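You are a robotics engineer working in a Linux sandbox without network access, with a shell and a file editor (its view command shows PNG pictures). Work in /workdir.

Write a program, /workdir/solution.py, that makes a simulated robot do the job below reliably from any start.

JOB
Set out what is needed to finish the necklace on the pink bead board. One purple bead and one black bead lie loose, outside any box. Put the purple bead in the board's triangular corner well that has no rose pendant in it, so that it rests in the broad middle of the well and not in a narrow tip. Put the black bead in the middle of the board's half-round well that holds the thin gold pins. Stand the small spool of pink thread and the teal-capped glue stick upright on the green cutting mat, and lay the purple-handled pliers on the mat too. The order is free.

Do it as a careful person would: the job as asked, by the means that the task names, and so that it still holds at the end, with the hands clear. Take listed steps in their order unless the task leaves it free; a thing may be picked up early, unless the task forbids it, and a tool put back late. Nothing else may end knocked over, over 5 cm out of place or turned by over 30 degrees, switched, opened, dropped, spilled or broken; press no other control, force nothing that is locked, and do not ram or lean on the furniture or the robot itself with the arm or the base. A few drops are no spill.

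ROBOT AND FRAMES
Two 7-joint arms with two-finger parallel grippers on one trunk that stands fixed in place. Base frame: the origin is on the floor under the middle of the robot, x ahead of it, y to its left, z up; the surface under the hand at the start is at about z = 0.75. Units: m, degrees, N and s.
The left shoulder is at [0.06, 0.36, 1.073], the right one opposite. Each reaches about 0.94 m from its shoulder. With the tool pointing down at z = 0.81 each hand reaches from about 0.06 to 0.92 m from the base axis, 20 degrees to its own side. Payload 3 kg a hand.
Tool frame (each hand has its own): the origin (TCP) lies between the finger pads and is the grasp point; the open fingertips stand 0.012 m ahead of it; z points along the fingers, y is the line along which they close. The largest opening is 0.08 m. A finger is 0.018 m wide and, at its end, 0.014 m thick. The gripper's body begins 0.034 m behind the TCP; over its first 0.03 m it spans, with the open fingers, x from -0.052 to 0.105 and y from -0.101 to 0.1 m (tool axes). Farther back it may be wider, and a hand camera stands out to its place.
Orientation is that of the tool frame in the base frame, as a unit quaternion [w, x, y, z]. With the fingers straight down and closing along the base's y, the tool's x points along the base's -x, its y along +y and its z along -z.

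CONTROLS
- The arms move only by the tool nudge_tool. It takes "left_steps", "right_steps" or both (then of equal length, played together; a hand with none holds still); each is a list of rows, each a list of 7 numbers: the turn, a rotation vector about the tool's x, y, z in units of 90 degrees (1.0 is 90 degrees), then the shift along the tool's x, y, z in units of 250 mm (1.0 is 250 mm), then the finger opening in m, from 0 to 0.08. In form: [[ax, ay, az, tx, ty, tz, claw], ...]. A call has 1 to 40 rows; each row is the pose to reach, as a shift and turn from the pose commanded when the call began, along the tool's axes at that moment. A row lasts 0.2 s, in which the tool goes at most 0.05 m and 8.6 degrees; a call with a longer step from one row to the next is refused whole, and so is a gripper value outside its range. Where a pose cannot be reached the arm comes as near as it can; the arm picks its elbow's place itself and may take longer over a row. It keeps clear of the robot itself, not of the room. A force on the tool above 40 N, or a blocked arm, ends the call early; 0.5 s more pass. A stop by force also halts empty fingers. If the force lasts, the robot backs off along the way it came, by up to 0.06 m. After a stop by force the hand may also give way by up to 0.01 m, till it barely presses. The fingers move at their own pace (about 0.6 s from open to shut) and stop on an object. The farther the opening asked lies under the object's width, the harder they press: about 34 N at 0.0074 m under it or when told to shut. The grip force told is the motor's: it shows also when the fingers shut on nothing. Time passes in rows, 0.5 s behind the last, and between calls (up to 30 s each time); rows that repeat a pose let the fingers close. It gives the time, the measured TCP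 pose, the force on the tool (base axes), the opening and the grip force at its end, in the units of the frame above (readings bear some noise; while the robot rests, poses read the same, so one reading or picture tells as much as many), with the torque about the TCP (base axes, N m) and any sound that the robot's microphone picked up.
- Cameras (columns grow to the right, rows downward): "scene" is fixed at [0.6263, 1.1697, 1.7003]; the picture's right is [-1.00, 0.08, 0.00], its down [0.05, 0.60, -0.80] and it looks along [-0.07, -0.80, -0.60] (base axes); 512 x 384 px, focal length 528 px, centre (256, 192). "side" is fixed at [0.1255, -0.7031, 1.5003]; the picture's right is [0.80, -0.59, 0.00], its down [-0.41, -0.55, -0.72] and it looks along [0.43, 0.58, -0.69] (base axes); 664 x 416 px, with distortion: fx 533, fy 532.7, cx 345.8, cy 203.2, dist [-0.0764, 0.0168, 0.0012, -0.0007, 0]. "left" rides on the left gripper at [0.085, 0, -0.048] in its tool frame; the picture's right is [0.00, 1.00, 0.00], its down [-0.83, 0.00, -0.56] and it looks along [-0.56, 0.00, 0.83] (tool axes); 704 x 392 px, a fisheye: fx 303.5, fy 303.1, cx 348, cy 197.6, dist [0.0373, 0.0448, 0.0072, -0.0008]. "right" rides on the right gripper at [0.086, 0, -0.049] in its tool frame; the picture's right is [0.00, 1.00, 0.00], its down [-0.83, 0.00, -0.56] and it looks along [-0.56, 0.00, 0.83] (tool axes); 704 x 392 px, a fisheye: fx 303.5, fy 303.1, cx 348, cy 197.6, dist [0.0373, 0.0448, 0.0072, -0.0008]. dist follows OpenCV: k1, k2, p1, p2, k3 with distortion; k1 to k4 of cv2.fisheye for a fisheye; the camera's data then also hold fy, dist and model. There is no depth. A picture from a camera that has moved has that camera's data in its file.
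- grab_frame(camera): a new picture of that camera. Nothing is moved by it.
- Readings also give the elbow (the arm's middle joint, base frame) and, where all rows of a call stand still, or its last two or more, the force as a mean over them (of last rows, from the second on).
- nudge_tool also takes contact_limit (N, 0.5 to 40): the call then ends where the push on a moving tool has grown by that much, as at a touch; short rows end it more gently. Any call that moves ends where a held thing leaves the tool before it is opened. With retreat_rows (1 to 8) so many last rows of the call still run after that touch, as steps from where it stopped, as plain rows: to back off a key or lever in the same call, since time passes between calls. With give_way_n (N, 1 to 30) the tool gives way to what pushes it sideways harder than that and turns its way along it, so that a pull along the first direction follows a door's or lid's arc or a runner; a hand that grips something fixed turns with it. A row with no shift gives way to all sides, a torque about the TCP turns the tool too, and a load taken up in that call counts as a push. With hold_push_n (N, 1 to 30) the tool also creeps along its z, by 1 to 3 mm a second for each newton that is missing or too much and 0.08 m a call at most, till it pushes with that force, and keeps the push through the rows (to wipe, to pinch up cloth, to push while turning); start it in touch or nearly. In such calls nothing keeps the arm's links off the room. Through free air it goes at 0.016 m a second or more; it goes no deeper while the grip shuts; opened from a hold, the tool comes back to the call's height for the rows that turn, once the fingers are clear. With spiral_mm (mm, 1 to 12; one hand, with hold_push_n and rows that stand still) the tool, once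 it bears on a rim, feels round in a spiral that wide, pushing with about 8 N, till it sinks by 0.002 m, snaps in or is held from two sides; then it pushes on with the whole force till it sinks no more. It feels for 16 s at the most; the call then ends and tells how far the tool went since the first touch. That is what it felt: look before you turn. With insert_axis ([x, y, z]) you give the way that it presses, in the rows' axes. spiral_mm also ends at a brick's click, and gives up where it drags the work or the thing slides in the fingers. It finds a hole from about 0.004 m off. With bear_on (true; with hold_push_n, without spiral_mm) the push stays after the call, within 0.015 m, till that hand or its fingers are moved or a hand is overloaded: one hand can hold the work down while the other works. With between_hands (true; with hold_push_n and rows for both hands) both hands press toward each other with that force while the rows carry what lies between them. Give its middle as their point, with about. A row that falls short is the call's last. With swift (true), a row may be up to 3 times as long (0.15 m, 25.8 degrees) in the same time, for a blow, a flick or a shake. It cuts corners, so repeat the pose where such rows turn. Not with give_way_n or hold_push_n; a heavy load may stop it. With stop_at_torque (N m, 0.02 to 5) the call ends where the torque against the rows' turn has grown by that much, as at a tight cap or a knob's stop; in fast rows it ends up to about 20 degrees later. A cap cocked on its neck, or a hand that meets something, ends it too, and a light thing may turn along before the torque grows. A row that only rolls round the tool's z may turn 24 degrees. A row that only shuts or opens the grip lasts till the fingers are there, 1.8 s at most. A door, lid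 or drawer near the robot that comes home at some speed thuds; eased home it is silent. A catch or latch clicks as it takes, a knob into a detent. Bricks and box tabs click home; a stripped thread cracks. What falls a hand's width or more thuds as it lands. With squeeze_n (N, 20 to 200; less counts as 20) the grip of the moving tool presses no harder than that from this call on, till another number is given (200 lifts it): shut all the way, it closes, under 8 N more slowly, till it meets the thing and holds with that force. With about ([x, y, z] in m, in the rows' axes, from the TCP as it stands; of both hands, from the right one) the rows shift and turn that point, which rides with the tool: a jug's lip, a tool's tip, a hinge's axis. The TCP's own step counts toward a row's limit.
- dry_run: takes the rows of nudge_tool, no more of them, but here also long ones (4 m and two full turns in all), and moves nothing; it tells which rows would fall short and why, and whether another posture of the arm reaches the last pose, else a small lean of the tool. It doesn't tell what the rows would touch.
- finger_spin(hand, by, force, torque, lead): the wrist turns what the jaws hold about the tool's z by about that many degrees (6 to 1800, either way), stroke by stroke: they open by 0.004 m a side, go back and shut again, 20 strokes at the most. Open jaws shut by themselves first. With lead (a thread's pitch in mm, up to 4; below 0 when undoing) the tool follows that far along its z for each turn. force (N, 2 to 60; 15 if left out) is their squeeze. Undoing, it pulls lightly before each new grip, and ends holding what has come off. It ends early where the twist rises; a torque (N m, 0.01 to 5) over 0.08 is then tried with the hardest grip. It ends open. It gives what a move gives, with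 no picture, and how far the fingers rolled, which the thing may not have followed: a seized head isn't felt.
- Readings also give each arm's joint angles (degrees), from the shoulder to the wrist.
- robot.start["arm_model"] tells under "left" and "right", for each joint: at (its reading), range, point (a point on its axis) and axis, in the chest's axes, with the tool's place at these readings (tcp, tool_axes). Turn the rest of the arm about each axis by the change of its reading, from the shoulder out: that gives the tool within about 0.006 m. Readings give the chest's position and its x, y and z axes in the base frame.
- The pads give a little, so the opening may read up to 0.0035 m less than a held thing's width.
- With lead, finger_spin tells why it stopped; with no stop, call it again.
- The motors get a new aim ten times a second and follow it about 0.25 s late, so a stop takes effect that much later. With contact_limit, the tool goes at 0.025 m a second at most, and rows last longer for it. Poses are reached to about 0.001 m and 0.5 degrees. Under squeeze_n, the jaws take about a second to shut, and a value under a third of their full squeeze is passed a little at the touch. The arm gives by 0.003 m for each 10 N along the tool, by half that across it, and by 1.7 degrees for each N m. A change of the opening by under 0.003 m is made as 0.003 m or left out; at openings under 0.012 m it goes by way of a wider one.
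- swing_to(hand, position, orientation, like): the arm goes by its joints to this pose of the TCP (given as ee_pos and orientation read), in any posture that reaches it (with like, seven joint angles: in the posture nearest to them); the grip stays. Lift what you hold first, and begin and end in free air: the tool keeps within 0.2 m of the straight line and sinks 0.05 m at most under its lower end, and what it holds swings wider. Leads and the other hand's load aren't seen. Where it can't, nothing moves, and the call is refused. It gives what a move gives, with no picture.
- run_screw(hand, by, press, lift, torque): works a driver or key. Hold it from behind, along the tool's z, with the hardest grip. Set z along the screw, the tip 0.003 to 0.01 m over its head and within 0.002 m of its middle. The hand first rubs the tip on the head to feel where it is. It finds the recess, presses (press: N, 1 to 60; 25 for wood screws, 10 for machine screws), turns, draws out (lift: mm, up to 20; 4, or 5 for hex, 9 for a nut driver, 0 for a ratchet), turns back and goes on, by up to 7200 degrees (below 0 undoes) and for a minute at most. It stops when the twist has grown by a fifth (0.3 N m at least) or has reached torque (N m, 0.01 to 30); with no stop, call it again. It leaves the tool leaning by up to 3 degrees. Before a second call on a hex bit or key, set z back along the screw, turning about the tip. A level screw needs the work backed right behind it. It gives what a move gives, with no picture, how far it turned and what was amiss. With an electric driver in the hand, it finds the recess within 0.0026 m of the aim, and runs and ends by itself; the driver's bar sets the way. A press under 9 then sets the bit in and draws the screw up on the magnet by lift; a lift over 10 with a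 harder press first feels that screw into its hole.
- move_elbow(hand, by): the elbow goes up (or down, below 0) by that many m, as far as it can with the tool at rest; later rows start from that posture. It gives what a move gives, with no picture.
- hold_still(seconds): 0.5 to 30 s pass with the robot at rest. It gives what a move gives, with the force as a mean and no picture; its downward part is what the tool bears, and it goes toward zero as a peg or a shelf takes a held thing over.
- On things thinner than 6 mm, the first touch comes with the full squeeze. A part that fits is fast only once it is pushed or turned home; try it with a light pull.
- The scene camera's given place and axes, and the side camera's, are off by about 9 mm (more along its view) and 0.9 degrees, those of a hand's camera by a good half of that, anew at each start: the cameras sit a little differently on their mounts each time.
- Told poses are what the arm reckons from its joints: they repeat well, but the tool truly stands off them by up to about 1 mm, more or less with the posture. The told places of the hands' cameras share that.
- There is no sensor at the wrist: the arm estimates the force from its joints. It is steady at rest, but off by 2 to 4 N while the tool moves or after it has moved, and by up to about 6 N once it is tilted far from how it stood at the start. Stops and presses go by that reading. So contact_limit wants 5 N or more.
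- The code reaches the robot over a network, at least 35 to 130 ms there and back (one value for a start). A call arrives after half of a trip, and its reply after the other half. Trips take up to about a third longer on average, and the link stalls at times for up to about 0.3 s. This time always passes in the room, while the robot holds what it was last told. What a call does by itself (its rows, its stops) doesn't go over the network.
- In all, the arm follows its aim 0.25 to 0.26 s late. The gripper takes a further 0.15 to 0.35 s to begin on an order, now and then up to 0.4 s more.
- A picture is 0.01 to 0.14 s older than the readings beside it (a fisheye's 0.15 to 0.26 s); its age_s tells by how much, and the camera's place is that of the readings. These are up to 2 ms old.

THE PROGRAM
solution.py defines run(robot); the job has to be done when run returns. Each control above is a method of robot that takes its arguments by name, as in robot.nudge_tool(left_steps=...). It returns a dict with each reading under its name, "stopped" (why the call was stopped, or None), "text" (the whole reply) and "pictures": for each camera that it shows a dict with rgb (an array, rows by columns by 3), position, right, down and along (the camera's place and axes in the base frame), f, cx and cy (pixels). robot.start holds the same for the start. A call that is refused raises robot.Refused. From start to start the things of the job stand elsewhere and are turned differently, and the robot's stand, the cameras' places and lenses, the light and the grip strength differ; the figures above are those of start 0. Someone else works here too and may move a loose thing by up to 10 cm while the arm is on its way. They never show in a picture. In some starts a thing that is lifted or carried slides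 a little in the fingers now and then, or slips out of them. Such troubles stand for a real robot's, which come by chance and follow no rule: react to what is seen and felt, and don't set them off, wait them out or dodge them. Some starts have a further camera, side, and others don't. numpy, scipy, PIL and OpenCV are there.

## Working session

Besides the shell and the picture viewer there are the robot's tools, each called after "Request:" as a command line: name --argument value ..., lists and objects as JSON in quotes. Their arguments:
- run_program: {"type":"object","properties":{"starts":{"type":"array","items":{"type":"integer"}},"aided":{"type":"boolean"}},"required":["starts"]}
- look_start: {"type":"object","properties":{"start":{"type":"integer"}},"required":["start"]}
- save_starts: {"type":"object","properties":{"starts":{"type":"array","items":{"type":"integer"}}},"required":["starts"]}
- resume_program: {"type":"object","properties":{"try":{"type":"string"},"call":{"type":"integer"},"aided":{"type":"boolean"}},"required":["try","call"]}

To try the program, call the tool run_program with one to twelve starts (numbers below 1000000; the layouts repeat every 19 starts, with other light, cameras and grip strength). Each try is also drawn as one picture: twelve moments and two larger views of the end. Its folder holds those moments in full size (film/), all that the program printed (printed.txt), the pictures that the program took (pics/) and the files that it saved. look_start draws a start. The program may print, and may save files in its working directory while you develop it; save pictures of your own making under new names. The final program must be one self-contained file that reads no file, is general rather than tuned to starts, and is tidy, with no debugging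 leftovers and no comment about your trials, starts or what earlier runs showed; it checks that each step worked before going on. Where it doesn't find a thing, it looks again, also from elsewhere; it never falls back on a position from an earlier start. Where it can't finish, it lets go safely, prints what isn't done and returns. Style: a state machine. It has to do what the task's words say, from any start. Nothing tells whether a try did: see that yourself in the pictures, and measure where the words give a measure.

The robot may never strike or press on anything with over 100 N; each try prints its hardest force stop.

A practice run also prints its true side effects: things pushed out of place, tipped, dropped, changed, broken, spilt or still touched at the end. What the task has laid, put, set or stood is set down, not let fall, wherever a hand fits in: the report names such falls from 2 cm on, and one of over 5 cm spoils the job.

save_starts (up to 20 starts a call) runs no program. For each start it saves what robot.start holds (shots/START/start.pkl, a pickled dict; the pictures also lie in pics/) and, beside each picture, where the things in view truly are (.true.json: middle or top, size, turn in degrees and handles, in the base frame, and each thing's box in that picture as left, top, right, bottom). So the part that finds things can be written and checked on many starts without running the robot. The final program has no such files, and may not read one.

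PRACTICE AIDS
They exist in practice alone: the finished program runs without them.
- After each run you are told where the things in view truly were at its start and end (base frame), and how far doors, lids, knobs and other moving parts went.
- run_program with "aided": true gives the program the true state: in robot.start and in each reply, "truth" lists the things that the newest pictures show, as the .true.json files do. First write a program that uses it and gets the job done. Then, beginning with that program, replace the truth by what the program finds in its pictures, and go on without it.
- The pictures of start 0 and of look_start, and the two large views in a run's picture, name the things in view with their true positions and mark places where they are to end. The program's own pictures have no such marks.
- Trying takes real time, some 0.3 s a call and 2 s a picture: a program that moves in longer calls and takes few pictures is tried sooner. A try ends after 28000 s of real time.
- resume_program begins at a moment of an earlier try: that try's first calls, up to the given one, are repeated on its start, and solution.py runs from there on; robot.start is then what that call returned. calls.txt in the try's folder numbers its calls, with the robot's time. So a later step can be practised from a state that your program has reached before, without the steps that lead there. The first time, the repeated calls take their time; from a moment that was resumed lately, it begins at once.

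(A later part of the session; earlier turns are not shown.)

Request:
run_program --starts '[3,4,8,9,10,11,12,13,15,16,17,18]' --aided true

```text
start 3: the program ran to its end; ended at 368 s after 165 calls; force stops 0; side effects: none; picture: runs/010_start3/film.png
truly, at the start (base frame, m): 8 mm purple pearl bead middle [0.525, -0.151, 0.754], turned -108.0 degrees; bead board corner well top [0.694, -0.042, 0.755], turned -90.0 degrees; bead board pin well top [0.763, 0.043, 0.755], turned -90.0 degrees; thread spool middle [0.567, 0.057, 0.771], turned 4.0 degrees; cutting mat middle [0.818, 0.05, 0.751], turned -90.0 degrees; glue stick middle [0.51, 0.25, 0.79], turned -90.0 degrees; pliers middle [0.713, -0.355, 0.758], turned 80.0 degrees; glue stick cap middle [0.51, 0.25, 0.831], turned -90.0 degrees; rose pendant middle [0.68, 0.116, 0.769], turned -90.0 degrees; ruler middle [0.75, -0.48, 0.751], turned 2.0 degrees; teaspoon middle [0.69, -0.55, 0.757], turned -5.0 degrees; beading line spool middle [0.771, 0.266, 0.773], turned -90.0 degrees; 4 mm gold ring lid middle [0.819, 0.191, 0.767], turned to -0.0 degrees (shut 0.0, open 105.0); bead design board middle [0.816, 0.043, 0.759], turned -90.0 degrees; 4 mm silver ring lid middle [0.819, 0.223, 0.767], turned to -0.0 degrees (shut 0.0, open 105.0); bead organiser lid middle [0.86, -0.217, 0.777], turned to -0.0 degrees (shut 0.0, open 110.0)
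truly, at the end (base frame, m): bead board corner well top [0.694, -0.042, 0.755], turned -90.0 degrees; bead board pin well top [0.763, 0.043, 0.755], turned -90.0 degrees; thread spool middle [0.619, 0.079, 0.774], turned 4.0 degrees; cutting mat middle [0.818, 0.05, 0.751], turned -90.0 degrees; glue stick middle [0.63, 0.271, 0.793], turned -90.0 degrees; pliers middle [0.649, -0.144, 0.761], turned 104.0 degrees; glue stick cap middle [0.63, 0.271, 0.834], turned -90.0 degrees; microfibre cloth middle [0.708, 0.583, 0.753], its own corners [[0.603, 0.681, 0.754], [0.607, 0.484, 0.753], [0.806, 0.488, 0.753], [0.801, 0.685, 0.754]], 100% lying open; teaspoon middle [0.69, -0.55, 0.757], turned -5.0 degrees
truly, parts that move: 4 mm gold ring lid turns from 0 (shut) to 105 (open) degrees: -0 at the start, -0 to -0 on the way, -0 at the end; 4 mm silver ring lid turns from 0 (shut) to 105 (open) degrees: -0 at the start, -0 to -0 on the way, -0 at the end; bead organiser lid turns from 0 (shut) to 110 (open) degrees: -0 at the start, -0 to -0 on the way, -0 at the end; 5 mm gold ring lid turns from 0 (shut) to 105 (open) degrees: -0 at the start, -0 to -0 on the way, -0 at the end; 6 mm gold ring lid turns from 0 (shut) to 105 (open) degrees: -0 at the start, -0 to -0 on the way, -0 at the end; 5 mm silver ring lid turns from 0 (shut) to 105 (open) degrees: -0 at the start, -0 to -0 on the way, -0 at the end; 6 mm silver ring lid turns from 0 (shut) to 105 (open) degrees: -0 at the start, -0 to -0 on the way, -0 at the end; 7 mm gold ring lid turns from 0 (shut) to 105 (open) degrees: -0 at the start, -0 to -0 on the way, -0 at the end
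pur [-1.0, -2.0, 4.0]; bla [-1.0, 3.0, 4.0]; glu tilt 0 z 0.793; spo tilt 0 z 0.774; pli tilt 1 z 0.761
tries [1, 1, 1, 1, 1] calls 165 pictures 51 clock 368.2

start 4: the program ran to its end; ended at 390 s after 169 calls; force stops 0; side effects: none; picture: runs/010_start4/film.png
truly, at the start (base frame, m): 8 mm purple pearl bead middle [0.444, -0.183, 0.754], turned -89.0 degrees; bead board corner well top [0.744, 0.008, 0.755], turned -90.0 degrees; 8 mm black pearl bead middle [0.49, -0.035, 0.754], turned 99.0 degrees; bead board pin well top [0.813, 0.093, 0.755], turned -90.0 degrees; thread spool middle [0.624, 0.081, 0.771], turned 102.0 degrees; cutting mat middle [0.868, 0.1, 0.751], turned -90.0 degrees; glue stick middle [0.56, 0.3, 0.79], turned -90.0 degrees; pliers middle [0.664, -0.288, 0.758], turned -157.0 degrees; glue stick cap middle [0.56, 0.3, 0.831], turned -90.0 degrees; rose pendant middle [0.73, 0.166, 0.769], turned -90.0 degrees; ruler middle [0.8, -0.43, 0.751], turned 2.0 degrees; teaspoon middle [0.74, -0.5, 0.757], turned -5.0 degrees; beading line spool middle [0.821, 0.316, 0.773], turned -90.0 degrees
truly, at the end (base frame, m): bead board corner well top [0.744, 0.008, 0.755], turned -90.0 degrees; bead board pin well top [0.813, 0.093, 0.755], turned -90.0 degrees; thread spool middle [0.669, 0.17, 0.774], turned 102.0 degrees; cutting mat middle [0.868, 0.1, 0.751], turned -90.0 degrees; glue stick middle [0.68, 0.329, 0.793], turned -88.0 degrees; pliers middle [0.729, -0.108, 0.761], turned 135.0 degrees; glue stick cap middle [0.68, 0.329, 0.834], turned -88.0 degrees
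truly, parts that move: bead organiser lid turns from 0 (shut) to 110 (open) degrees: -0 at the start, -0 to -0 on the way, -0 at the end; 4 mm gold ring lid turns from 0 (shut) to 105 (open) degrees: -0 at the start, -0 to -0 on the way, -0 at the end; kitchen scale tare button slides from 0 (shut) to 2 (open) mm: -0 at the start, -0 to -0 on the way, -0 at the end; 5 mm gold ring lid turns from 0 (shut) to 105 (open) degrees: -0 at the start, -0 to -0 on the way, -0 at the end; 4 mm silver ring lid turns from 0 (shut) to 105 (open) degrees: -0 at the start, -0 to -0 on the way, -0 at the end; 5 mm silver ring lid turns from 0 (shut) to 105 (open) degrees: -0 at the start, -0 to -0 on the way, -0 at the end; 6 mm silver ring lid turns from 0 (shut) to 105 (open) degrees: -0 at the start, -0 to -0 on the way, -0 at the end; 6 mm gold ring lid turns from 0 (shut) to 105 (open) degrees: -0 at the start, -0 to -0 on the way, -0 at the end
pur [-1.0, 1.0, 4.0]; bla [-2.0, -2.0, 4.0]; glu tilt 0 z 0.793; spo tilt 0 z 0.774; pli tilt 1 z 0.761
tries [1, 1, 1, 1, 1] calls 169 pictures 51 clock 390.2

start 8: the program did not end by itself; ended at 44 s after 26 calls; force stops 0; side effects: none; picture: runs/010_start8/film.png
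truly, at the start (base frame, m): 8 mm purple pearl bead middle [0.52, -0.138, 0.754], turned -116.0 degrees; bead board corner well top [0.694, 0.008, 0.755], turned -90.0 degrees; 8 mm black pearl bead middle [0.675, -0.245, 0.754], turned 77.0 degrees; bead board pin well top [0.763, 0.092, 0.755], turned -90.0 degrees; thread spool middle [0.569, 0.15, 0.771], turned 163.0 degrees; cutting mat middle [0.818, 0.1, 0.751], turned -90.0 degrees; glue stick middle [0.51, 0.3, 0.79], turned -90.0 degrees; pliers middle [0.381, -0.1, 0.758], turned 81.0 degrees; glue stick cap middle [0.51, 0.3, 0.831], turned -90.0 degrees; beading line spool middle [0.771, 0.316, 0.773], turned -90.0 degrees; rose pendant middle [0.68, 0.165, 0.769], turned -90.0 degrees; 4 mm silver ring lid middle [0.819, 0.273, 0.767], turned to -0.0 degrees (shut 0.0, open 105.0); 4 mm gold ring lid middle [0.819, 0.241, 0.767], turned to -0.0 degrees (shut 0.0, open 105.0); 5 mm silver ring lid middle [0.84, 0.274, 0.767], turned to -0.0 degrees (shut 0.0, open 105.0); 5 mm gold ring lid middle [0.84, 0.24, 0.767], turned to -0.0 degrees (shut 0.0, open 105.0); 6 mm silver ring lid middle [0.859, 0.274, 0.767], turned to -0.0 degrees (shut 0.0, open 105.0)
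truly, at the end (base frame, m): 8 mm purple pearl bead middle [0.52, -0.138, 0.754], turned -116.0 degrees; bead board corner well top [0.694, 0.008, 0.755], turned -90.0 degrees; 8 mm black pearl bead middle [0.675, -0.245, 0.754], turned 77.0 degrees; bead board pin well top [0.763, 0.092, 0.755], turned -90.0 degrees; thread spool middle [0.569, 0.15, 0.771], turned 163.0 degrees; cutting mat middle [0.818, 0.1, 0.751], turned -90.0 degrees; glue stick middle [0.51, 0.3, 0.79], turned -90.0 degrees; pliers middle [0.381, -0.1, 0.758], turned 81.0 degrees; glue stick cap middle [0.51, 0.3, 0.831], turned -90.0 degrees; beading line spool middle [0.771, 0.316, 0.773], turned -90.0 degrees; bangle stand middle [0.849, 0.418, 0.808], turned -90.0 degrees; 4 mm silver ring lid middle [0.819, 0.273, 0.767], turned to -0.0 degrees (shut 0.0, open 105.0); rose pendant middle [0.68, 0.165, 0.769], turned -90.0 degrees; 5 mm silver ring lid middle [0.84, 0.274, 0.767], turned to -0.0 degrees (shut 0.0, open 105.0); 4 mm gold ring lid middle [0.819, 0.241, 0.767], turned to -0.0 degrees (shut 0.0, open 105.0); microfibre cloth middle [0.708, 0.633, 0.753], its own corners [[0.603, 0.731, 0.754], [0.608, 0.534, 0.753], [0.806, 0.538, 0.753], [0.802, 0.735, 0.754]], 100% lying open
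truly, parts that move: 4 mm silver ring lid turns from 0 (shut) to 105 (open) degrees: -0 at the start, -0 to -0 on the way, -0 at the end; 4 mm gold ring lid turns from 0 (shut) to 105 (open) degrees: -0 at the start, -0 to -0 on the way, -0 at the end; 5 mm silver ring lid turns from 0 (shut) to 105 (open) degrees: -0 at the start, -0 to -0 on the way, -0 at the end; 5 mm gold ring lid turns from 0 (shut) to 105 (open) degrees: -0 at the start, -0 to -0 on the way, -0 at the end; 6 mm silver ring lid turns from 0 (shut) to 105 (open) degrees: -0 at the start, -0 to -0 on the way, -0 at the end; bead organiser lid turns from 0 (shut) to 110 (open) degrees: -0 at the start, -0 to -0 on the way, -0 at the end; kitchen scale tare button slides from 0 (shut) to 2 (open) mm: -0 at the start, -0 to -0 on the way, -0 at the end; 6 mm gold ring lid turns from 0 (shut) to 105 (open) degrees: -0 at the start, -0 to -0 on the way, -0 at the end

start 9: the program ran to its end; ended at 433 s after 186 calls; force stops 0; side effects: none; picture: runs/010_start9/film.png
truly, at the start (base frame, m): 8 mm purple pearl bead middle [0.612, -0.112, 0.754], turned -40.0 degrees; bead board corner well top [0.744, -0.042, 0.755], turned -90.0 degrees; 8 mm black pearl bead middle [0.437, -0.11, 0.754], turned 150.0 degrees; bead board pin well top [0.813, 0.042, 0.755], turned -90.0 degrees; thread spool middle [0.514, 0.206, 0.771], turned 91.0 degrees; cutting mat middle [0.868, 0.05, 0.751], turned -90.0 degrees; glue stick middle [0.56, 0.25, 0.79], turned -90.0 degrees; pliers middle [0.692, -0.374, 0.758], turned 165.0 degrees; glue stick cap middle [0.56, 0.25, 0.831], turned -90.0 degrees; beading line spool middle [0.821, 0.266, 0.773], turned -90.0 degrees;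 rose pendant middle [0.73, 0.115, 0.769], turned -90.0 degrees; 4 mm silver ring lid middle [0.869, 0.223, 0.767], turned to -0.0 degrees (shut 0.0, open 105.0); 4 mm gold ring lid middle [0.869, 0.191, 0.767], turned to -0.0 degrees (shut 0.0, open 105.0); 5 mm silver ring lid middle [0.89, 0.224, 0.767], turned to -0.0 degrees (shut 0.0, open 105.0); bangle stand middle [0.899, 0.368, 0.808], turned -90.0 degrees; 5 mm gold ring lid middle [0.89, 0.19, 0.767], turned to -0.0 degrees (shut 0.0, open 105.0)
truly, at the end (base frame, m): bead board corner well top [0.744, -0.042, 0.755], turned -90.0 degrees; bead board pin well top [0.813, 0.042, 0.755], turned -90.0 degrees; thread spool middle [0.68, 0.19, 0.774], turned 75.0 degrees; cutting mat middle [0.868, 0.05, 0.751], turned -90.0 degrees; glue stick middle [0.699, 0.32, 0.793], turned -90.0 degrees; pliers middle [0.728, -0.163, 0.761], turned -150.0 degrees; glue stick cap middle [0.699, 0.32, 0.834], turned -90.0 degrees
truly, parts that move: 4 mm silver ring lid turns from 0 (shut) to 105 (open) degrees: -0 at the start, -0 to -0 on the way, -0 at the end; 4 mm gold ring lid turns from 0 (shut) to 105 (open) degrees: -0 at the start, -0 to -0 on the way, -0 at the end; 5 mm silver ring lid turns from 0 (shut) to 105 (open) degrees: -0 at the start, -0 to -0 on the way, -0 at the end; 5 mm gold ring lid turns from 0 (shut) to 105 (open) degrees: -0 at the start, -0 to -0 on the way, -0 at the end; bead organiser lid turns from 0 (shut) to 110 (open) degrees: -0 at the start, -0 to -0 on the way, -0 at the end; 6 mm gold ring lid turns from 0 (shut) to 105 (open) degrees: -0 at the start, -0 to -0 on the way, -0 at the end; 6 mm silver ring lid turns from 0 (shut) to 105 (open) degrees: -0 at the start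, -0 to -0 on the way, -0 at the end
pur [1.0, 1.0, 4.0]; bla [-5.0, 1.0, 4.0]; glu tilt 0 z 0.793; spo tilt 0 z 0.774; pli tilt 1 z 0.761
tries [1, 2, 1, 1, 1] calls 186 pictures 56 clock 433.2

start 10: the program did not end by itself; ended at 98 s after 34 calls; force stops 0; side effects: none; picture: runs/010_start10/film.png
truly, at the start (base frame, m): 8 mm purple pearl bead middle [0.559, -0.048, 0.754], turned -8.0 degrees; bead board corner well top [0.694, 0.008, 0.755], turned -90.0 degrees; 8 mm black pearl bead middle [0.57, -0.214, 0.754], turned -94.0 degrees; bead board pin well top [0.763, 0.093, 0.755], turned -90.0 degrees; thread spool middle [0.423, 0.161, 0.771], turned -43.0 degrees; cutting mat middle [0.818, 0.1, 0.751], turned -90.0 degrees; glue stick middle [0.51, 0.3, 0.79], turned -90.0 degrees; pliers middle [0.371, -0.419, 0.758], turned 55.0 degrees; glue stick cap middle [0.51, 0.3, 0.831], turned -90.0 degrees; rose pendant middle [0.68, 0.166, 0.769], turned -90.0 degrees; beading line spool middle [0.771, 0.316, 0.773], turned -90.0 degrees; ruler middle [0.75, -0.43, 0.751], turned 2.0 degrees; 4 mm silver ring lid middle [0.819, 0.273, 0.767], turned to -0.0 degrees (shut 0.0, open 105.0); 4 mm gold ring lid middle [0.819, 0.241, 0.767], turned to -0.0 degrees (shut 0.0, open 105.0); teaspoon middle [0.69, -0.5, 0.757], turned -5.0 degrees; 5 mm silver ring lid middle [0.839, 0.274, 0.767], turned to -0.0 degrees (shut 0.0, open 105.0)
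truly, at the end (base frame, m): 8 mm purple pearl bead middle [0.559, -0.048, 0.754], turned -8.0 degrees; bead board corner well top [0.694, 0.008, 0.755], turned -90.0 degrees; 8 mm black pearl bead middle [0.57, -0.214, 0.754], turned -94.0 degrees; bead board pin well top [0.763, 0.093, 0.755], turned -90.0 degrees; thread spool middle [0.423, 0.161, 0.771], turned -43.0 degrees; cutting mat middle [0.818, 0.1, 0.751], turned -90.0 degrees; glue stick middle [0.51, 0.3, 0.79], turned -90.0 degrees; pliers middle [0.371, -0.419, 0.758], turned 55.0 degrees; glue stick cap middle [0.51, 0.3, 0.831], turned -90.0 degrees; rose pendant middle [0.68, 0.166, 0.769], turned -90.0 degrees; beading line spool middle [0.771, 0.316, 0.773], turned -90.0 degrees; 4 mm silver ring lid middle [0.819, 0.273, 0.767], turned to -0.0 degrees (shut 0.0, open 105.0); 4 mm gold ring lid middle [0.819, 0.241, 0.767], turned to -0.0 degrees (shut 0.0, open 105.0); 5 mm silver ring lid middle [0.839, 0.274, 0.767], turned to -0.0 degrees (shut 0.0, open 105.0); 5 mm gold ring lid middle [0.84, 0.24, 0.767], turned to -0.0 degrees (shut 0.0, open 105.0); 6 mm silver ring lid middle [0.859, 0.274, 0.767], turned to -0.0 degrees (shut 0.0, open 105.0)
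truly, parts that move: 4 mm silver ring lid turns from 0 (shut) to 105 (open) degrees: -0 at the start, -0 to -0 on the way, -0 at the end; 4 mm gold ring lid turns from 0 (shut) to 105 (open) degrees: -0 at the start, -0 to -0 on the way, -0 at the end; 5 mm silver ring lid turns from 0 (shut) to 105 (open) degrees: -0 at the start, -0 to -0 on the way, -0 at the end; bead organiser lid turns from 0 (shut) to 110 (open) degrees: -0 at the start, -0 to -0 on the way, -0 at the end; kitchen scale tare button slides from 0 (shut) to 2 (open) mm: -0 at the start, -0 to -0 on the way, -0 at the end; 5 mm gold ring lid turns from 0 (shut) to 105 (open) degrees: -0 at the start, -0 to -0 on the way, -0 at the end; 6 mm gold ring lid turns from 0 (shut) to 105 (open) degrees: -0 at the start, -0 to -0 on the way, -0 at the end; 6 mm silver ring lid turns from 0 (shut) to 105 (open) degrees: -0 at the start, -0 to -0 on the way, -0 at the end

start 11: the program ran to its end; ended at 385 s after 172 calls; force stops 0; side effects: none; picture: runs/010_start11/film.png
truly, at the start (base frame, m): 8 mm purple pearl bead middle [0.423, 0.126, 0.754], turned 123.0 degrees; bead board corner well top [0.694, -0.042, 0.755], turned -90.0 degrees; 8 mm black pearl bead middle [0.558, -0.003, 0.754], turned 125.0 degrees; bead board pin well top [0.763, 0.043, 0.755], turned -90.0 degrees; thread spool middle [0.388, 0.039, 0.771], turned 110.0 degrees; cutting mat middle [0.818, 0.05, 0.751], turned -90.0 degrees; glue stick middle [0.51, 0.25, 0.79], turned -90.0 degrees; pliers middle [0.526, -0.386, 0.758], turned 23.0 degrees; glue stick cap middle [0.51, 0.25, 0.831], turned -90.0 degrees; bead organiser lid middle [0.86, -0.217, 0.777], turned to -0.0 degrees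 (shut 0.0, open 110.0); rose pendant middle [0.68, 0.116, 0.769], turned -90.0 degrees; bead organiser box middle [0.86, -0.218, 0.764], turned -89.0 degrees; beading line spool middle [0.771, 0.266, 0.773], turned -90.0 degrees; ruler middle [0.75, -0.48, 0.751], turned 2.0 degrees; bead design board middle [0.816, 0.043, 0.759], turned -90.0 degrees; tray of white pearls middle [0.843, 0.025, 0.761], turned -99.0 degrees
truly, at the end (base frame, m): bead board corner well top [0.694, -0.042, 0.755], turned -90.0 degrees; bead board pin well top [0.763, 0.043, 0.755], turned -90.0 degrees; thread spool middle [0.62, 0.092, 0.774], turned 109.0 degrees; cutting mat middle [0.818, 0.05, 0.751], turned -90.0 degrees; glue stick middle [0.63, 0.229, 0.793], turned -90.0 degrees; pliers middle [0.703, -0.179, 0.761], turned 31.0 degrees; teaspoon middle [0.69, -0.55, 0.757], turned -5.0 degrees; microfibre cloth middle [0.708, 0.583, 0.753], its own corners [[0.603, 0.681, 0.754], [0.607, 0.484, 0.753], [0.806, 0.488, 0.753], [0.801, 0.685, 0.754]], 100% lying open
truly, parts that move: bead organiser lid turns from 0 (shut) to 110 (open) degrees: -0 at the start, -0 to -0 on the way, -0 at the end; 4 mm silver ring lid turns from 0 (shut) to 105 (open) degrees: -0 at the start, -0 to -0 on the way, -0 at the end; 4 mm gold ring lid turns from 0 (shut) to 105 (open) degrees: -0 at the start, -0 to -0 on the way, -0 at the end; 5 mm gold ring lid turns from 0 (shut) to 105 (open) degrees: -0 at the start, -0 to -0 on the way, -0 at the end; 6 mm gold ring lid turns from 0 (shut) to 105 (open) degrees: -0 at the start, -0 to -0 on the way, -0 at the end; 5 mm silver ring lid turns from 0 (shut) to 105 (open) degrees: -0 at the start, -0 to -0 on the way, -0 at the end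; 6 mm silver ring lid turns from 0 (shut) to 105 (open) degrees: -0 at the start, -0 to -0 on the way, -0 at the end
pur [1.0, 0.0, 4.0]; bla [-2.0, 0.0, 4.0]; glu tilt 0 z 0.793; spo tilt 0 z 0.774; pli tilt 1 z 0.761
tries [1, 1, 1, 1, 1] calls 172 pictures 51 clock 385.4

start 12: the program did not end by itself; ended at 45 s after 26 calls; force stops 0; side effects: none; picture: runs/010_start12/film.png
truly, at the start (base frame, m): 8 mm purple pearl bead middle [0.391, 0.072, 0.754], turned 29.0 degrees; bead board corner well top [0.694, -0.042, 0.755], turned -90.0 degrees; 8 mm black pearl bead middle [0.409, -0.153, 0.754], turned -157.0 degrees; bead board pin well top [0.763, 0.042, 0.755], turned -90.0 degrees; thread spool middle [0.493, 0.142, 0.771], turned -153.0 degrees; cutting mat middle [0.818, 0.05, 0.751], turned -90.0 degrees; glue stick middle [0.51, 0.25, 0.79], turned -90.0 degrees; pliers middle [0.685, -0.396, 0.758], turned -163.0 degrees; glue stick cap middle [0.51, 0.25, 0.831], turned -90.0 degrees; rose pendant middle [0.68, 0.115, 0.769], turned -90.0 degrees; beading line spool middle [0.771, 0.266, 0.773], turned -90.0 degrees; 4 mm silver ring lid middle [0.819, 0.223, 0.767], turned to -0.0 degrees (shut 0.0, open 105.0); 4 mm gold ring lid middle [0.819, 0.191, 0.767], turned to -0.0 degrees (shut 0.0, open 105.0); 5 mm silver ring lid middle [0.84, 0.224, 0.767], turned to -0.0 degrees (shut 0.0, open 105.0); 5 mm gold ring lid middle [0.84, 0.19, 0.767], turned to -0.0 degrees (shut 0.0, open 105.0); bead organiser lid middle [0.86, -0.217, 0.777], turned to -0.0 degrees (shut 0.0, open 110.0)
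truly, at the end (base frame, m): 8 mm purple pearl bead middle [0.391, 0.072, 0.754], turned 29.0 degrees; bead board corner well top [0.694, -0.042, 0.755], turned -90.0 degrees; 8 mm black pearl bead middle [0.409, -0.153, 0.754], turned -157.0 degrees; bead board pin well top [0.763, 0.042, 0.755], turned -90.0 degrees; thread spool middle [0.493, 0.142, 0.771], turned -153.0 degrees; cutting mat middle [0.818, 0.05, 0.751], turned -90.0 degrees; glue stick middle [0.51, 0.25, 0.79], turned -90.0 degrees; pliers middle [0.685, -0.396, 0.758], turned -163.0 degrees; glue stick cap middle [0.51, 0.25, 0.831], turned -90.0 degrees; beading line spool middle [0.771, 0.266, 0.773], turned -90.0 degrees; bangle stand middle [0.849, 0.368, 0.808], turned -90.0 degrees; microfibre cloth middle [0.708, 0.583, 0.753], its own corners [[0.603, 0.681, 0.754], [0.608, 0.484, 0.753], [0.806, 0.488, 0.753], [0.802, 0.685, 0.754]], 100% lying open; 4 mm silver ring lid middle [0.819, 0.223, 0.767], turned to -0.0 degrees (shut 0.0, open 105.0); 5 mm silver ring lid middle [0.84, 0.224, 0.767], turned to -0.0 degrees (shut 0.0, open 105.0); 4 mm gold ring lid middle [0.819, 0.191, 0.767], turned to -0.0 degrees (shut 0.0, open 105.0); rose pendant middle [0.68, 0.115, 0.769], turned -90.0 degrees
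truly, parts that move: 4 mm silver ring lid turns from 0 (shut) to 105 (open) degrees: -0 at the start, -0 to -0 on the way, -0 at the end; 4 mm gold ring lid turns from 0 (shut) to 105 (open) degrees: -0 at the start, -0 to -0 on the way, -0 at the end; 5 mm silver ring lid turns from 0 (shut) to 105 (open) degrees: -0 at the start, -0 to -0 on the way, -0 at the end; 5 mm gold ring lid turns from 0 (shut) to 105 (open) degrees: -0 at the start, -0 to -0 on the way, -0 at the end; bead organiser lid turns from 0 (shut) to 110 (open) degrees: -0 at the start, -0 to -0 on the way, -0 at the end; 6 mm gold ring lid turns from 0 (shut) to 105 (open) degrees: -0 at the start, -0 to -0 on the way, -0 at the end

start 13: the program ran to its end; ended at 383 s after 165 calls; force stops 0; side effects: none; picture: runs/010_start13/film.png
truly, at the start (base frame, m): 8 mm purple pearl bead middle [0.374, -0.058, 0.754], turned -9.0 degrees; bead board corner well top [0.644, -0.092, 0.755], turned -90.0 degrees; 8 mm black pearl bead middle [0.539, -0.363, 0.754], turned 0.0 degrees; bead board pin well top [0.713, -0.007, 0.755], turned -90.0 degrees; thread spool middle [0.416, -0.14, 0.771], turned 79.0 degrees; cutting mat middle [0.768, 0.0, 0.751], turned -90.0 degrees; glue stick middle [0.46, 0.2, 0.79], turned -90.0 degrees; pliers middle [0.341, -0.529, 0.758], turned 35.0 degrees; glue stick cap middle [0.46, 0.2, 0.831], turned -90.0 degrees; rose pendant middle [0.63, 0.066, 0.769], turned -90.0 degrees; beading line spool middle [0.721, 0.216, 0.773], turned -90.0 degrees; bead design board middle [0.766, -0.007, 0.759], turned -90.0 degrees; bead organiser lid middle [0.81, -0.267, 0.777], turned to -0.0 degrees (shut 0.0, open 110.0); 4 mm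 gold ring lid middle [0.769, 0.141, 0.767], turned to -0.0 degrees (shut 0.0, open 105.0); bead organiser box middle [0.81, -0.268, 0.764], turned -89.0 degrees; 4 mm silver ring lid middle [0.769, 0.173, 0.767], turned to -0.0 degrees (shut 0.0, open 105.0)
truly, at the end (base frame, m): bead board corner well top [0.644, -0.092, 0.755], turned -90.0 degrees; bead board pin well top [0.713, -0.007, 0.755], turned -90.0 degrees; thread spool middle [0.571, 0.03, 0.774], turned 79.0 degrees; cutting mat middle [0.768, 0.0, 0.751], turned -90.0 degrees; glue stick middle [0.58, 0.22, 0.793], turned -90.0 degrees; pliers middle [0.655, -0.226, 0.761], turned 31.0 degrees; microfibre cloth middle [0.658, 0.533, 0.753], its own corners [[0.553, 0.631, 0.754], [0.557, 0.434, 0.753], [0.756, 0.438, 0.753], [0.751, 0.635, 0.754]], 100% lying open; teaspoon middle [0.64, -0.6, 0.757], turned -5.0 degrees; gift box middle [0.64, 0.7, 0.764], turned -84.0 degrees; ruler middle [0.7, -0.53, 0.751], turned 2.0 degrees; glue stick cap middle [0.58, 0.22, 0.834], turned -90.0 degrees; gift box lid middle [0.6, 0.82, 0.758], turned -94.0 degrees
truly, parts that move: bead organiser lid turns from 0 (shut) to 110 (open) degrees: -0 at the start, -0 to -0 on the way, -0 at the end; 4 mm gold ring lid turns from 0 (shut) to 105 (open) degrees: -0 at the start, -0 to -0 on the way, -0 at the end; 4 mm silver ring lid turns from 0 (shut) to 105 (open) degrees: -0 at the start, -0 to -0 on the way, -0 at the end; 5 mm gold ring lid turns from 0 (shut) to 105 (open) degrees: -0 at the start, -0 to -0 on the way, -0 at the end; 6 mm gold ring lid turns from 0 (shut) to 105 (open) degrees: -0 at the start, -0 to -0 on the way, -0 at the end; 5 mm silver ring lid turns from 0 (shut) to 105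 (open) degrees: -0 at the start, -0 to -0 on the way, -0 at the end; 6 mm silver ring lid turns from 0 (shut) to 105 (open) degrees: -0 at the start, -0 to -0 on the way, -0 at the end; kitchen scale tare button slides from 0 (shut) to 2 (open) mm: -0 at the start, -0 to -0 on the way, -0 at the end
pur [0.0, 3.0, 4.0]; bla [-2.0, 0.0, 4.0]; glu tilt 0 z 0.793; spo tilt 0 z 0.774; pli tilt 1 z 0.761
tries [1, 1, 1, 1, 1] calls 165 pictures 51 clock 383.1

start 15: the program did not end by itself; ended at 93 s after 48 calls; force stops 0; side effects: glue stick/cap is still touched; picture: runs/010_start15/film.png
truly, at the start (base frame, m): 8 mm purple pearl bead middle [0.455, -0.158, 0.754], turned -34.0 degrees; bead board corner well top [0.744, 0.008, 0.755], turned -90.0 degrees; 8 mm black pearl bead middle [0.441, -0.058, 0.754], turned 77.0 degrees; bead board pin well top [0.813, 0.092, 0.755], turned -90.0 degrees; thread spool middle [0.508, 0.103, 0.771], turned -32.0 degrees; cutting mat middle [0.868, 0.1, 0.751], turned -90.0 degrees; glue stick middle [0.56, 0.3, 0.79], turned -90.0 degrees; pliers middle [0.546, -0.305, 0.758], turned -53.0 degrees; glue stick cap middle [0.56, 0.3, 0.831], turned -90.0 degrees; rose pendant middle [0.73, 0.165, 0.769], turned -90.0 degrees; bead organiser lid middle [0.91, -0.167, 0.777], turned to -0.0 degrees (shut 0.0, open 110.0); ruler middle [0.8, -0.43, 0.751], turned 2.0 degrees; bead organiser box middle [0.91, -0.168, 0.764], turned -89.0 degrees; beading line spool middle [0.821, 0.316, 0.773], turned -90.0 degrees; teaspoon middle [0.74, -0.5, 0.757], turned -5.0 degrees; 4 mm gold ring lid middle [0.869, 0.241, 0.767], turned to -0.0 degrees (shut 0.0, open 105.0)
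truly, at the end (base frame, m): 8 mm purple pearl bead middle [0.455, -0.158, 0.754], turned -34.0 degrees; bead board corner well top [0.744, 0.008, 0.755], turned -90.0 degrees; 8 mm black pearl bead middle [0.441, -0.058, 0.754], turned 77.0 degrees; bead board pin well top [0.813, 0.092, 0.755], turned -90.0 degrees; thread spool middle [0.508, 0.103, 0.771], turned -32.0 degrees; cutting mat middle [0.868, 0.1, 0.751], turned -90.0 degrees; glue stick middle [0.682, 0.329, 0.794], turned -90.0 degrees; pliers middle [0.546, -0.305, 0.758], turned -53.0 degrees; glue stick cap middle [0.682, 0.329, 0.834], turned -90.0 degrees; beading line spool middle [0.821, 0.316, 0.773], turned -90.0 degrees; rose pendant middle [0.73, 0.165, 0.769], turned -90.0 degrees; blue pearl bead middle [0.783, 0.169, 0.766], turned -129.0 degrees; cream pearl bead middle [0.788, 0.172, 0.766], turned -11.0 degrees; cream pearl bead middle [0.778, 0.165, 0.766], turned 157.0 degrees; cream pearl bead middle [0.792, 0.175, 0.766], turned -100.0 degrees; cream pearl bead middle [0.774, 0.161, 0.766], turned -41.0 degrees
truly, parts that move: bead organiser lid turns from 0 (shut) to 110 (open) degrees: -0 at the start, -0 to -0 on the way, -0 at the end; 4 mm gold ring lid turns from 0 (shut) to 105 (open) degrees: -0 at the start, -0 to -0 on the way, -0 at the end; kitchen scale tare button slides from 0 (shut) to 2 (open) mm: -0 at the start, -0 to -0 on the way, -0 at the end; 5 mm gold ring lid turns from 0 (shut) to 105 (open) degrees: -0 at the start, -0 to -0 on the way, -0 at the end; 4 mm silver ring lid turns from 0 (shut) to 105 (open) degrees: -0 at the start, -0 to -0 on the way, -0 at the end; 5 mm silver ring lid turns from 0 (shut) to 105 (open) degrees: -0 at the start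, -0 to -0 on the way, -0 at the end; 6 mm silver ring lid turns from 0 (shut) to 105 (open) degrees: -0 at the start, -0 to -0 on the way, -0 at the end

start 16: the program ran to its end; ended at 403 s after 170 calls; force stops 0; side effects: none; picture: runs/010_start16/film.png
truly, at the start (base frame, m): 8 mm purple pearl bead middle [0.404, -0.059, 0.754], turned -150.0 degrees; bead board corner well top [0.694, 0.008, 0.755], turned -90.0 degrees; 8 mm black pearl bead middle [0.384, -0.259, 0.754], turned 43.0 degrees; bead board pin well top [0.763, 0.092, 0.755], turned -90.0 degrees; thread spool middle [0.432, 0.012, 0.771], turned -165.0 degrees; cutting mat middle [0.818, 0.1, 0.751], turned -90.0 degrees; glue stick middle [0.51, 0.3, 0.79], turned -90.0 degrees; pliers middle [0.584, -0.28, 0.758], turned -147.0 degrees; glue stick cap middle [0.51, 0.3, 0.831], turned -90.0 degrees; rose pendant middle [0.68, 0.165, 0.769], turned -90.0 degrees; beading line spool middle [0.771, 0.316, 0.773], turned -90.0 degrees; 4 mm silver ring lid middle [0.819, 0.273, 0.767], turned to -0.0 degrees (shut 0.0, open 105.0); 4 mm gold ring lid middle [0.819, 0.241, 0.767], turned to -0.0 degrees (shut 0.0, open 105.0); 5 mm silver ring lid middle [0.84, 0.274, 0.767], turned to -0.0 degrees (shut 0.0, open 105.0); 5 mm gold ring lid middle [0.84, 0.24, 0.767], turned to -0.0 degrees (shut 0.0, open 105.0); 6 mm silver ring lid middle [0.859, 0.274, 0.767], turned to -0.0 degrees (shut 0.0, open 105.0)
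truly, at the end (base frame, m): bead board corner well top [0.694, 0.008, 0.755], turned -90.0 degrees; bead board pin well top [0.763, 0.092, 0.755], turned -90.0 degrees; thread spool middle [0.619, 0.132, 0.774], turned -165.0 degrees; cutting mat middle [0.818, 0.1, 0.751], turned -90.0 degrees; glue stick middle [0.631, 0.33, 0.793], turned -90.0 degrees; pliers middle [0.68, -0.109, 0.761], turned 135.0 degrees; glue stick cap middle [0.631, 0.33, 0.834], turned -90.0 degrees; teaspoon middle [0.69, -0.5, 0.757], turned -5.0 degrees; microfibre cloth middle [0.708, 0.633, 0.753], its own corners [[0.603, 0.731, 0.754], [0.608, 0.534, 0.753], [0.806, 0.538, 0.753], [0.802, 0.735, 0.754]], 100% lying open
truly, parts that move: 4 mm silver ring lid turns from 0 (shut) to 105 (open) degrees: -0 at the start, -0 to -0 on the way, -0 at the end; 4 mm gold ring lid turns from 0 (shut) to 105 (open) degrees: -0 at the start, -0 to -0 on the way, -0 at the end; 5 mm silver ring lid turns from 0 (shut) to 105 (open) degrees: -0 at the start, -0 to -0 on the way, -0 at the end; 5 mm gold ring lid turns from 0 (shut) to 105 (open) degrees: -0 at the start, -0 to -0 on the way, -0 at the end; 6 mm silver ring lid turns from 0 (shut) to 105 (open) degrees: -0 at the start, -0 to -0 on the way, -0 at the end; bead organiser lid turns from 0 (shut) to 110 (open) degrees: -0 at the start, -0 to -0 on the way, -0 at the end; kitchen scale tare button slides from 0 (shut) to 2 (open) mm: -0 at the start, -0 to -0 on the way, -0 at the end; 6 mm gold ring lid turns from 0 (shut) to 105 (open) degrees: -0 at the start, -0 to -0 on the way, -0 at the end
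pur [-1.0, 0.0, 4.0]; bla [-7.0, 5.0, 4.0]; glu tilt 0 z 0.793; spo tilt 0 z 0.774; pli tilt 1 z 0.761
tries [1, 1, 1, 1, 1] calls 170 pictures 51 clock 402.6

start 17: the program ran to its end; ended at 360 s after 166 calls; force stops 1, the hardest at 40 N; side effects: none; picture: runs/010_start17/film.png
truly, at the start (base frame, m): 8 mm purple pearl bead middle [0.449, -0.13, 0.754], turned -51.0 degrees; bead board corner well top [0.694, -0.042, 0.755], turned -90.0 degrees; 8 mm black pearl bead middle [0.4, -0.242, 0.754], turned -142.0 degrees; bead board pin well top [0.763, 0.043, 0.755], turned -90.0 degrees; thread spool middle [0.42, 0.096, 0.771], turned 135.0 degrees; cutting mat middle [0.818, 0.05, 0.751], turned -90.0 degrees; glue stick middle [0.51, 0.25, 0.79], turned -90.0 degrees; pliers middle [0.503, -0.464, 0.758], turned -20.0 degrees; glue stick cap middle [0.51, 0.25, 0.831], turned -90.0 degrees; rose pendant middle [0.68, 0.116, 0.769], turned -90.0 degrees; beading line spool middle [0.771, 0.266, 0.773], turned -90.0 degrees; 4 mm gold ring lid middle [0.819, 0.191, 0.767], turned to -0.0 degrees (shut 0.0, open 105.0); 4 mm silver ring lid middle [0.819, 0.223, 0.767], turned to -0.0 degrees (shut 0.0, open 105.0); 5 mm gold ring lid middle [0.84, 0.19, 0.767], turned to -0.0 degrees (shut 0.0, open 105.0); bead design board middle [0.816, 0.043, 0.759], turned -90.0 degrees; 5 mm silver ring lid middle [0.839, 0.224, 0.767], turned to -0.0 degrees (shut 0.0, open 105.0)
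truly, at the end (base frame, m): bead board corner well top [0.694, -0.042, 0.755], turned -90.0 degrees; bead board pin well top [0.763, 0.043, 0.755], turned -90.0 degrees; thread spool middle [0.621, 0.08, 0.774], turned 134.0 degrees; cutting mat middle [0.818, 0.05, 0.751], turned -90.0 degrees; glue stick middle [0.632, 0.229, 0.793], turned -90.0 degrees; pliers middle [0.704, -0.18, 0.761], turned 30.0 degrees; microfibre cloth middle [0.708, 0.583, 0.753], its own corners [[0.603, 0.681, 0.754], [0.607, 0.484, 0.753], [0.806, 0.488, 0.753], [0.801, 0.685, 0.754]], 100% lying open; teaspoon middle [0.69, -0.55, 0.757], turned -5.0 degrees
truly, parts that move: 4 mm gold ring lid turns from 0 (shut) to 105 (open) degrees: -0 at the start, -0 to -0 on the way, -0 at the end; 4 mm silver ring lid turns from 0 (shut) to 105 (open) degrees: -0 at the start, -0 to -0 on the way, -0 at the end; 5 mm gold ring lid turns from 0 (shut) to 105 (open) degrees: -0 at the start, -0 to -0 on the way, -0 at the end; 5 mm silver ring lid turns from 0 (shut) to 105 (open) degrees: -0 at the start, -0 to -0 on the way, -0 at the end; bead organiser lid turns from 0 (shut) to 110 (open) degrees: -0 at the start, -0 to -0 on the way, -0 at the end; 6 mm gold ring lid turns from 0 (shut) to 105 (open) degrees: -0 at the start, -0 to -0 on the way, -0 at the end; 6 mm silver ring lid turns from 0 (shut) to 105 (open) degrees: -0 at the start, -0 to -0 on the way, -0 at the end; kitchen scale tare button slides from 0 (shut) to 2 (open) mm: -0 at the start, -0 to -0 on the way, -0 at the end
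pur [0.0, 1.0, 4.0]; bla [2.0, -2.0, 4.0]; glu tilt 0 z 0.793; spo tilt 0 z 0.774; pli tilt 1 z 0.761
tries [1, 1, 1, 1, 1] calls 166 pictures 51 clock 359.8

start 18: the program ran to its end; ended at 413 s after 196 calls; force stops 1, the hardest at 40 N; side effects: none; picture: runs/010_start18/film.png
truly, at the start (base frame, m): 8 mm purple pearl bead middle [0.46, 0.114, 0.754], turned -169.0 degrees; bead board corner well top [0.644, 0.008, 0.755], turned -90.0 degrees; bead board pin well top [0.713, 0.092, 0.755], turned -90.0 degrees; thread spool middle [0.427, 0.226, 0.771], turned -21.0 degrees; cutting mat middle [0.768, 0.1, 0.751], turned -90.0 degrees; glue stick middle [0.46, 0.3, 0.79], turned -90.0 degrees; pliers middle [0.409, -0.351, 0.758], turned 168.0 degrees; glue stick cap middle [0.46, 0.3, 0.831], turned -90.0 degrees; rose pendant middle [0.63, 0.165, 0.769], turned -90.0 degrees; ruler middle [0.7, -0.43, 0.751], turned 2.0 degrees; bead organiser lid middle [0.81, -0.167, 0.777], turned to -0.0 degrees (shut 0.0, open 110.0); bead organiser box middle [0.81, -0.168, 0.764], turned -89.0 degrees; teaspoon middle [0.64, -0.5, 0.757], turned -5.0 degrees; beading line spool middle [0.721, 0.316, 0.773], turned -90.0 degrees; 4 mm gold ring lid middle [0.769, 0.241, 0.767], turned to -0.0 degrees (shut 0.0, open 105.0); sorting dish middle [0.87, -0.34, 0.766], turned -90.0 degrees
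truly, at the end (base frame, m): 8 mm purple pearl bead middle [0.644, 0.008, 0.759], turned -109.0 degrees; bead board corner well top [0.644, 0.008, 0.755], turned -90.0 degrees; 8 mm black pearl bead middle [0.711, 0.093, 0.759], turned -46.0 degrees; bead board pin well top [0.713, 0.092, 0.755], turned -90.0 degrees; thread spool middle [0.58, 0.238, 0.774], turned -36.0 degrees; cutting mat middle [0.768, 0.1, 0.751], turned -90.0 degrees; glue stick middle [0.592, 0.369, 0.793], turned -90.0 degrees; pliers middle [0.631, -0.1, 0.761], turned 135.0 degrees; glue stick cap middle [0.592, 0.369, 0.834], turned -90.0 degrees; kitchen scale tare button middle [0.609, -0.746, 0.769], slid to -0.0 (shut 0.0, open 0.002); teaspoon middle [0.64, -0.5, 0.757], turned -5.0 degrees; microfibre cloth middle [0.658, 0.633, 0.753], its own corners [[0.553, 0.731, 0.754], [0.558, 0.534, 0.753], [0.756, 0.538, 0.753], [0.752, 0.735, 0.754]], 100% lying open; ruler middle [0.7, -0.43, 0.751], turned 2.0 degrees; kitchen scale middle [0.7, -0.7, 0.759], turned -96.0 degrees
truly, parts that move: bead organiser lid turns from 0 (shut) to 110 (open) degrees: -0 at the start, -0 to -0 on the way, -0 at the end; 4 mm gold ring lid turns from 0 (shut) to 105 (open) degrees: -0 at the start, -0 to -0 on the way, -0 at the end; kitchen scale tare button slides from 0 (shut) to 2 (open) mm: -0 at the start, -0 to -0 on the way, -0 at the end; 5 mm gold ring lid turns from 0 (shut) to 105 (open) degrees: -0 at the start, -0 to -0 on the way, -0 at the end; 4 mm silver ring lid turns from 0 (shut) to 105 (open) degrees: -0 at the start, -0 to -0 on the way, -0 at the end; 5 mm silver ring lid turns from 0 (shut) to 105 (open) degrees: -0 at the start, -0 to -0 on the way, -0 at the end;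 6 mm silver ring lid turns from 0 (shut) to 105 (open) degrees: -0 at the start, -0 to -0 on the way, -0 at the end; 6 mm gold ring lid turns from 0 (shut) to 105 (open) degrees: -0 at the start, -0 to -0 on the way, -0 at the end
pur [0.0, 0.0, 4.0]; bla [-2.0, 1.0, 4.0]; glu tilt 0 z 0.793; spo tilt 0 z 0.774; pli tilt 1 z 0.761
tries [1, 1, 1, 1, 2] calls 196 pictures 54 clock 412.8
```

```bash
cd /workdir; python dev/brief.py 010 | cut -c1-200
```

```text
== 010_start3 pur [-1.0, -2.0, 4.0]; bla [-1.0, 3.0, 4.0]; glu tilt 0 z 0.793; spo tilt 0 z 0.774; pli tilt 1 z 0.761 | tries [1, 1, 1, 1, 1] calls 165 pictures 51 clock 368.2
== 010_start4 pur [-1.0, 1.0, 4.0]; bla [-2.0, -2.0, 4.0]; glu tilt 0 z 0.793; spo tilt 0 z 0.774; pli tilt 1 z 0.761 | tries [1, 1, 1, 1, 1] calls 169 pictures 51 clock 390.2
   L72 CARRY glue stick slide [-1.1, -0.3, 26.7] 1 -> [11.8, -0.4, 38.2] 16
   L74 CARRY glue stick shift [0.0, 0.0, 0.015, 0.0, 16.0]
== 010_start8 
== 010_start9 pur [1.0, 1.0, 4.0]; bla [-5.0, 1.0, 4.0]; glu tilt 0 z 0.793; spo tilt 0 z 0.774; pli tilt 1 z 0.761 | tries [1, 2, 1, 1, 1] calls 186 pictures 56 clock 433.2
   L111 APPROACH pliers truth pliers [0.621, -0.35, 0.758] yaw -121.0 tilt 1
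   L114 APPROACH pliers -> CHOOSE cpu 1.3
   L123 FIND pliers spot pliers 2 views: (5, [0.6609, -0.3329, 0.75], -133.5, 0.97) err [15.8, -9.3]
   L128 FIND pliers spot pliers 2 views: (5, [0.662, -0.3323, 0.75], -132.9, 0.93) err [16.9, -8.7]
== 010_start10 
== 010_start11 pur [1.0, 0.0, 4.0]; bla [-2.0, 0.0, 4.0]; glu tilt 0 z 0.793; spo tilt 0 z 0.774; pli tilt 1 z 0.761 | tries [1, 1, 1, 1, 1] calls 172 pictures 51 clock 385.4
== 010_start12 
== 010_start13 pur [0.0, 3.0, 4.0]; bla [-2.0, 0.0, 4.0]; glu tilt 0 z 0.793; spo tilt 0 z 0.774; pli tilt 1 z 0.761 | tries [1, 1, 1, 1, 1] calls 165 pictures 51 clock 383.1
== 010_start15 
== 010_start16 pur [-1.0, 0.0, 4.0]; bla [-7.0, 5.0, 4.0]; glu tilt 0 z 0.793; spo tilt 0 z 0.774; pli tilt 1 z 0.761 | tries [1, 1, 1, 1, 1] calls 170 pictures 51 clock 402.6
== 010_start17 pur [0.0, 1.0, 4.0]; bla [2.0, -2.0, 4.0]; glu tilt 0 z 0.793; spo tilt 0 z 0.774; pli tilt 1 z 0.761 | tries [1, 1, 1, 1, 1] calls 166 pictures 51 clock 359.8
   L274 GRASP black bead #131 t=284.6 r n=7 [0.3986, -0.2423, 0.7625] w 0.022 F [0.0, 0.5, -0.2] guard stopped in row 7 (right hand): the force on the tool passed its limit at 40 N (the readings are f
== 010_start18 pur [0.0, 0.0, 4.0]; bla [-2.0, 1.0, 4.0]; glu tilt 0 z 0.793; spo tilt 0 z 0.774; pli tilt 1 z 0.761 | tries [1, 1, 1, 1, 2] calls 196 pictures 54 clock 412.8
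   L225 GRASP purple bead #112 t=234.8 l n=7 [0.4598, 0.115, 0.7624] w 0.0218 F [1.7, 0.3, -2.4] guard stopped in row 7 (left hand): the force on the tool passed its limit at 40 N (the readings are fr
   L292 CARRY black bead -> PUT_BACK cpu 0.0
   PUT_BACK black bead
   L349 CARRY black bead slide [-3.6, 0.1, 9.1] 12 -> [-4.3, 0.1, 11.4] 22
```

```bash
cd /workdir; for s in 8 10 12 15; do echo == $s; ls runs/010_start$s | grep -v pkl | tr '\n' ' '; cat runs/010_start$s/printed.txt; tail -3 runs/010_start$s/log.txt | cut -c1-200; tail -1 runs/010_start$s/calls.txt; done; free -m; nproc; sed -n 272,275p runs/010_start17/log.txt; sed -n 283,300p runs/010_start18/log.txt | cut -c1-330; grep -h "cpu" runs/010_start3/log.txt | head -3;  cat /sys/fs/cgroup/memory.max /sys/fs/cgroup/memory.events 2>/dev/null
```

```text
== 8
calls.txt film film.png log.txt pics printed.txt solution.py    #24 picture 11 left
   #25 t=44.0 l n=11 [0.6193, 0.4006, 0.9999] w 0.08 F [-0.1, -0.6, -0.4]   
   #26 picture 12 left
26 44.0 s grab_frame
== 10
calls.txt film film.png log.txt pics printed.txt solution.py    #31 t=67.8 l n=10 [0.5011, 0.3061, 0.97] w 0.0801 F [2.0, 0.4, -1.2]   
   #32 picture 15 left
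   #33 t=71.4 l n=12 [0.4998, 0.2933, 0.9701] w 0.0801 F [0.8, 0.3, -0.2]   
34 97.6 s grab_frame
== 12
calls.txt film film.png log.txt pics printed.txt solution.py    #24 picture 11 left
   #25 t=44.6 l n=11 [0.6196, 0.4001, 1.0004] w 0.0799 F [1.0, -1.8, -0.1]   
   #26 picture 12 left
26 44.7 s grab_frame
== 15
calls.txt film film.png log.txt pics printed.txt solution.py       truth glue stick [0.682, 0.329, 0.794] yaw -90.0 tilt 0
   #47 t=89.5 l n=10 [0.68, 0.3301, 0.821] w 0.025 F [-0.6, -0.8, 2.6] guard stopped in row 8 (left hand): the force on the tool changed by as much as was asked; the commanded pose now lies on the row
      inhand glue stick [-1.9, -1.0, 27.0] tilt 0
48 92.8 s nudge_tool
               total        used        free      shared  buff/cache   available
Mem:            3984         346        3394          13         467        3637
Swap:              0           0           0
2
  -> GRASP cpu 0.1
GRASP black bead
   #130 t=282.5 r n=2 [0.3982, -0.2424, 0.7698] w 0.022 F [-0.3, -0.6, 0.6] guard  
   #131 t=284.6 r n=7 [0.3986, -0.2423, 0.7625] w 0.022 F [0.0, 0.5, -0.2] guard stopped in row 7 (right hand): the force on the tool passed its limit at 40 N (the readings are from after the stop); the commanded pose is now the measured one 
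   #136 t=284.5 r n=4 [0.5833, -0.2284, 0.7767] w 0.0063 F [-1.5, -0.4, -0.1]   
      inhand black bead [-5.4, -0.7, 8.7] tilt 0
  -> CARRY cpu 0.0
CARRY black bead
      truth 8 mm black pearl bead [0.646, -0.059, 0.784] yaw -90.0 tilt 11
   #137 t=288.3 r n=15 [0.6486, -0.0614, 0.7939] w 0.0063 F [0.2, -1.8, 0.6]   
      inhand black bead [-5.4, -0.0, 9.0] tilt 11
      truth 8 mm black pearl bead [0.708, 0.094, 0.778] yaw -48.0 tilt 21
   #138 t=292.2 r n=16 [0.7087, 0.0944, 0.7886] w 0.0063 F [-1.6, -0.6, 1.0]   
      inhand black bead [-4.5, 0.3, 9.6] tilt 21
  -> PUT_BACK cpu 0.0
PUT_BACK black bead
      truth 8 mm black pearl bead [0.649, -0.06, 0.786] yaw -90.0 tilt 11
   #139 t=295.9 r n=15 [0.6512, -0.0625, 0.7962] w 0.0063 F [-1.0, 2.0, 1.0]   
      inhand black bead [-5.2, -0.4, 9.4] tilt 11
      truth 8 mm black pearl bead [0.586, -0.224, 0.77] yaw -136.0 tilt 1
   #140 t=300.1 r n=17 [0.5859, -0.2291, 0.7803] w 0.0063 F [-1.5, -0.4, 0.3]   
      inhand black bead [-5.2, -0.2, 10.2] tilt 1
  -> CHART cpu 50.4
  -> CHOOSE cpu 11.8
  -> FIND cpu 0.0
```

```bash
cd /workdir; python - <<'E'
import glob,re
for d in sorted(glob.glob('runs/010_start*')):
    out=[];t=None
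    for l in open(d+'/log.txt'):
        m=re.search(r't=([\d.]+)',l)
        if m: t=float(m.group(1))
        if l.startswith('GRASP') and 'bead' in l: out.append([])
        if 'inhand' in l and 'bead' in l and 'w 0.006' in prev[-1]: out[-1].append((t,eval(re.search(r'\[.*\]',l).group())))
        if l.startswith('   #'): prev=[l]
    print(d[-7:],' | '.join(f"x{o[0][1][0]} z {o[0][1][2]}->{o[-1][1][2]} in {o[-1][0]-o[0][0]:.0f}s" for o in out if o))
E
grep "plan " runs/010_start18/log.txt | tail -2 | cut -c1-200; dmesg 2>/dev/null | tail -3
```

```text
start10 
start11 x0.3 z 8.8->8.8 in 10s | x0.4 z 8.3->8.5 in 8s
start12 
start13 x-0.5 z 8.7->8.1 in 9s | x-1.2 z 8.0->8.7 in 12s
start15 
start16 x0.1 z 8.6->9.8 in 10s | x1.4 z 7.9->8.2 in 14s
start17 x-1.7 z 8.7->8.0 in 8s | x-1.8 z 7.9->8.7 in 13s
start18 x-0.5 z 8.0->8.9 in 7s | x-5.4 z 8.7->9.9 in 23s | x-3.7 z 8.2->10.7 in 10s
_start3 x1.3 z 8.3->8.6 in 7s | x1.2 z 8.5->9.0 in 11s
_start4 x0.6 z 8.5->9.0 in 11s | x2.4 z 8.3->8.0 in 11s
_start8 
_start9 x0.0 z 7.9->8.0 in 6s | x1.3 z 8.4->7.9 in 12s
  plan right pick [0.5846, -0.2283, 0.7624, 90.0, 0.0] put [0.7112, 0.0933, 0.7724, 180.0, -21.0] level 0.7964 open 0.022 goal [0.7119, 0.0933, 0.755] 0.0 cost 13.6
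  plan right pick [0.5853, -0.2261, 0.7624, 90.0, 0.0] put [0.7112, 0.0933, 0.7724, 180.0, -21.0] level 0.7964 open 0.022 goal [0.7119, 0.0933, 0.755] 0.0 cost 13.6
```

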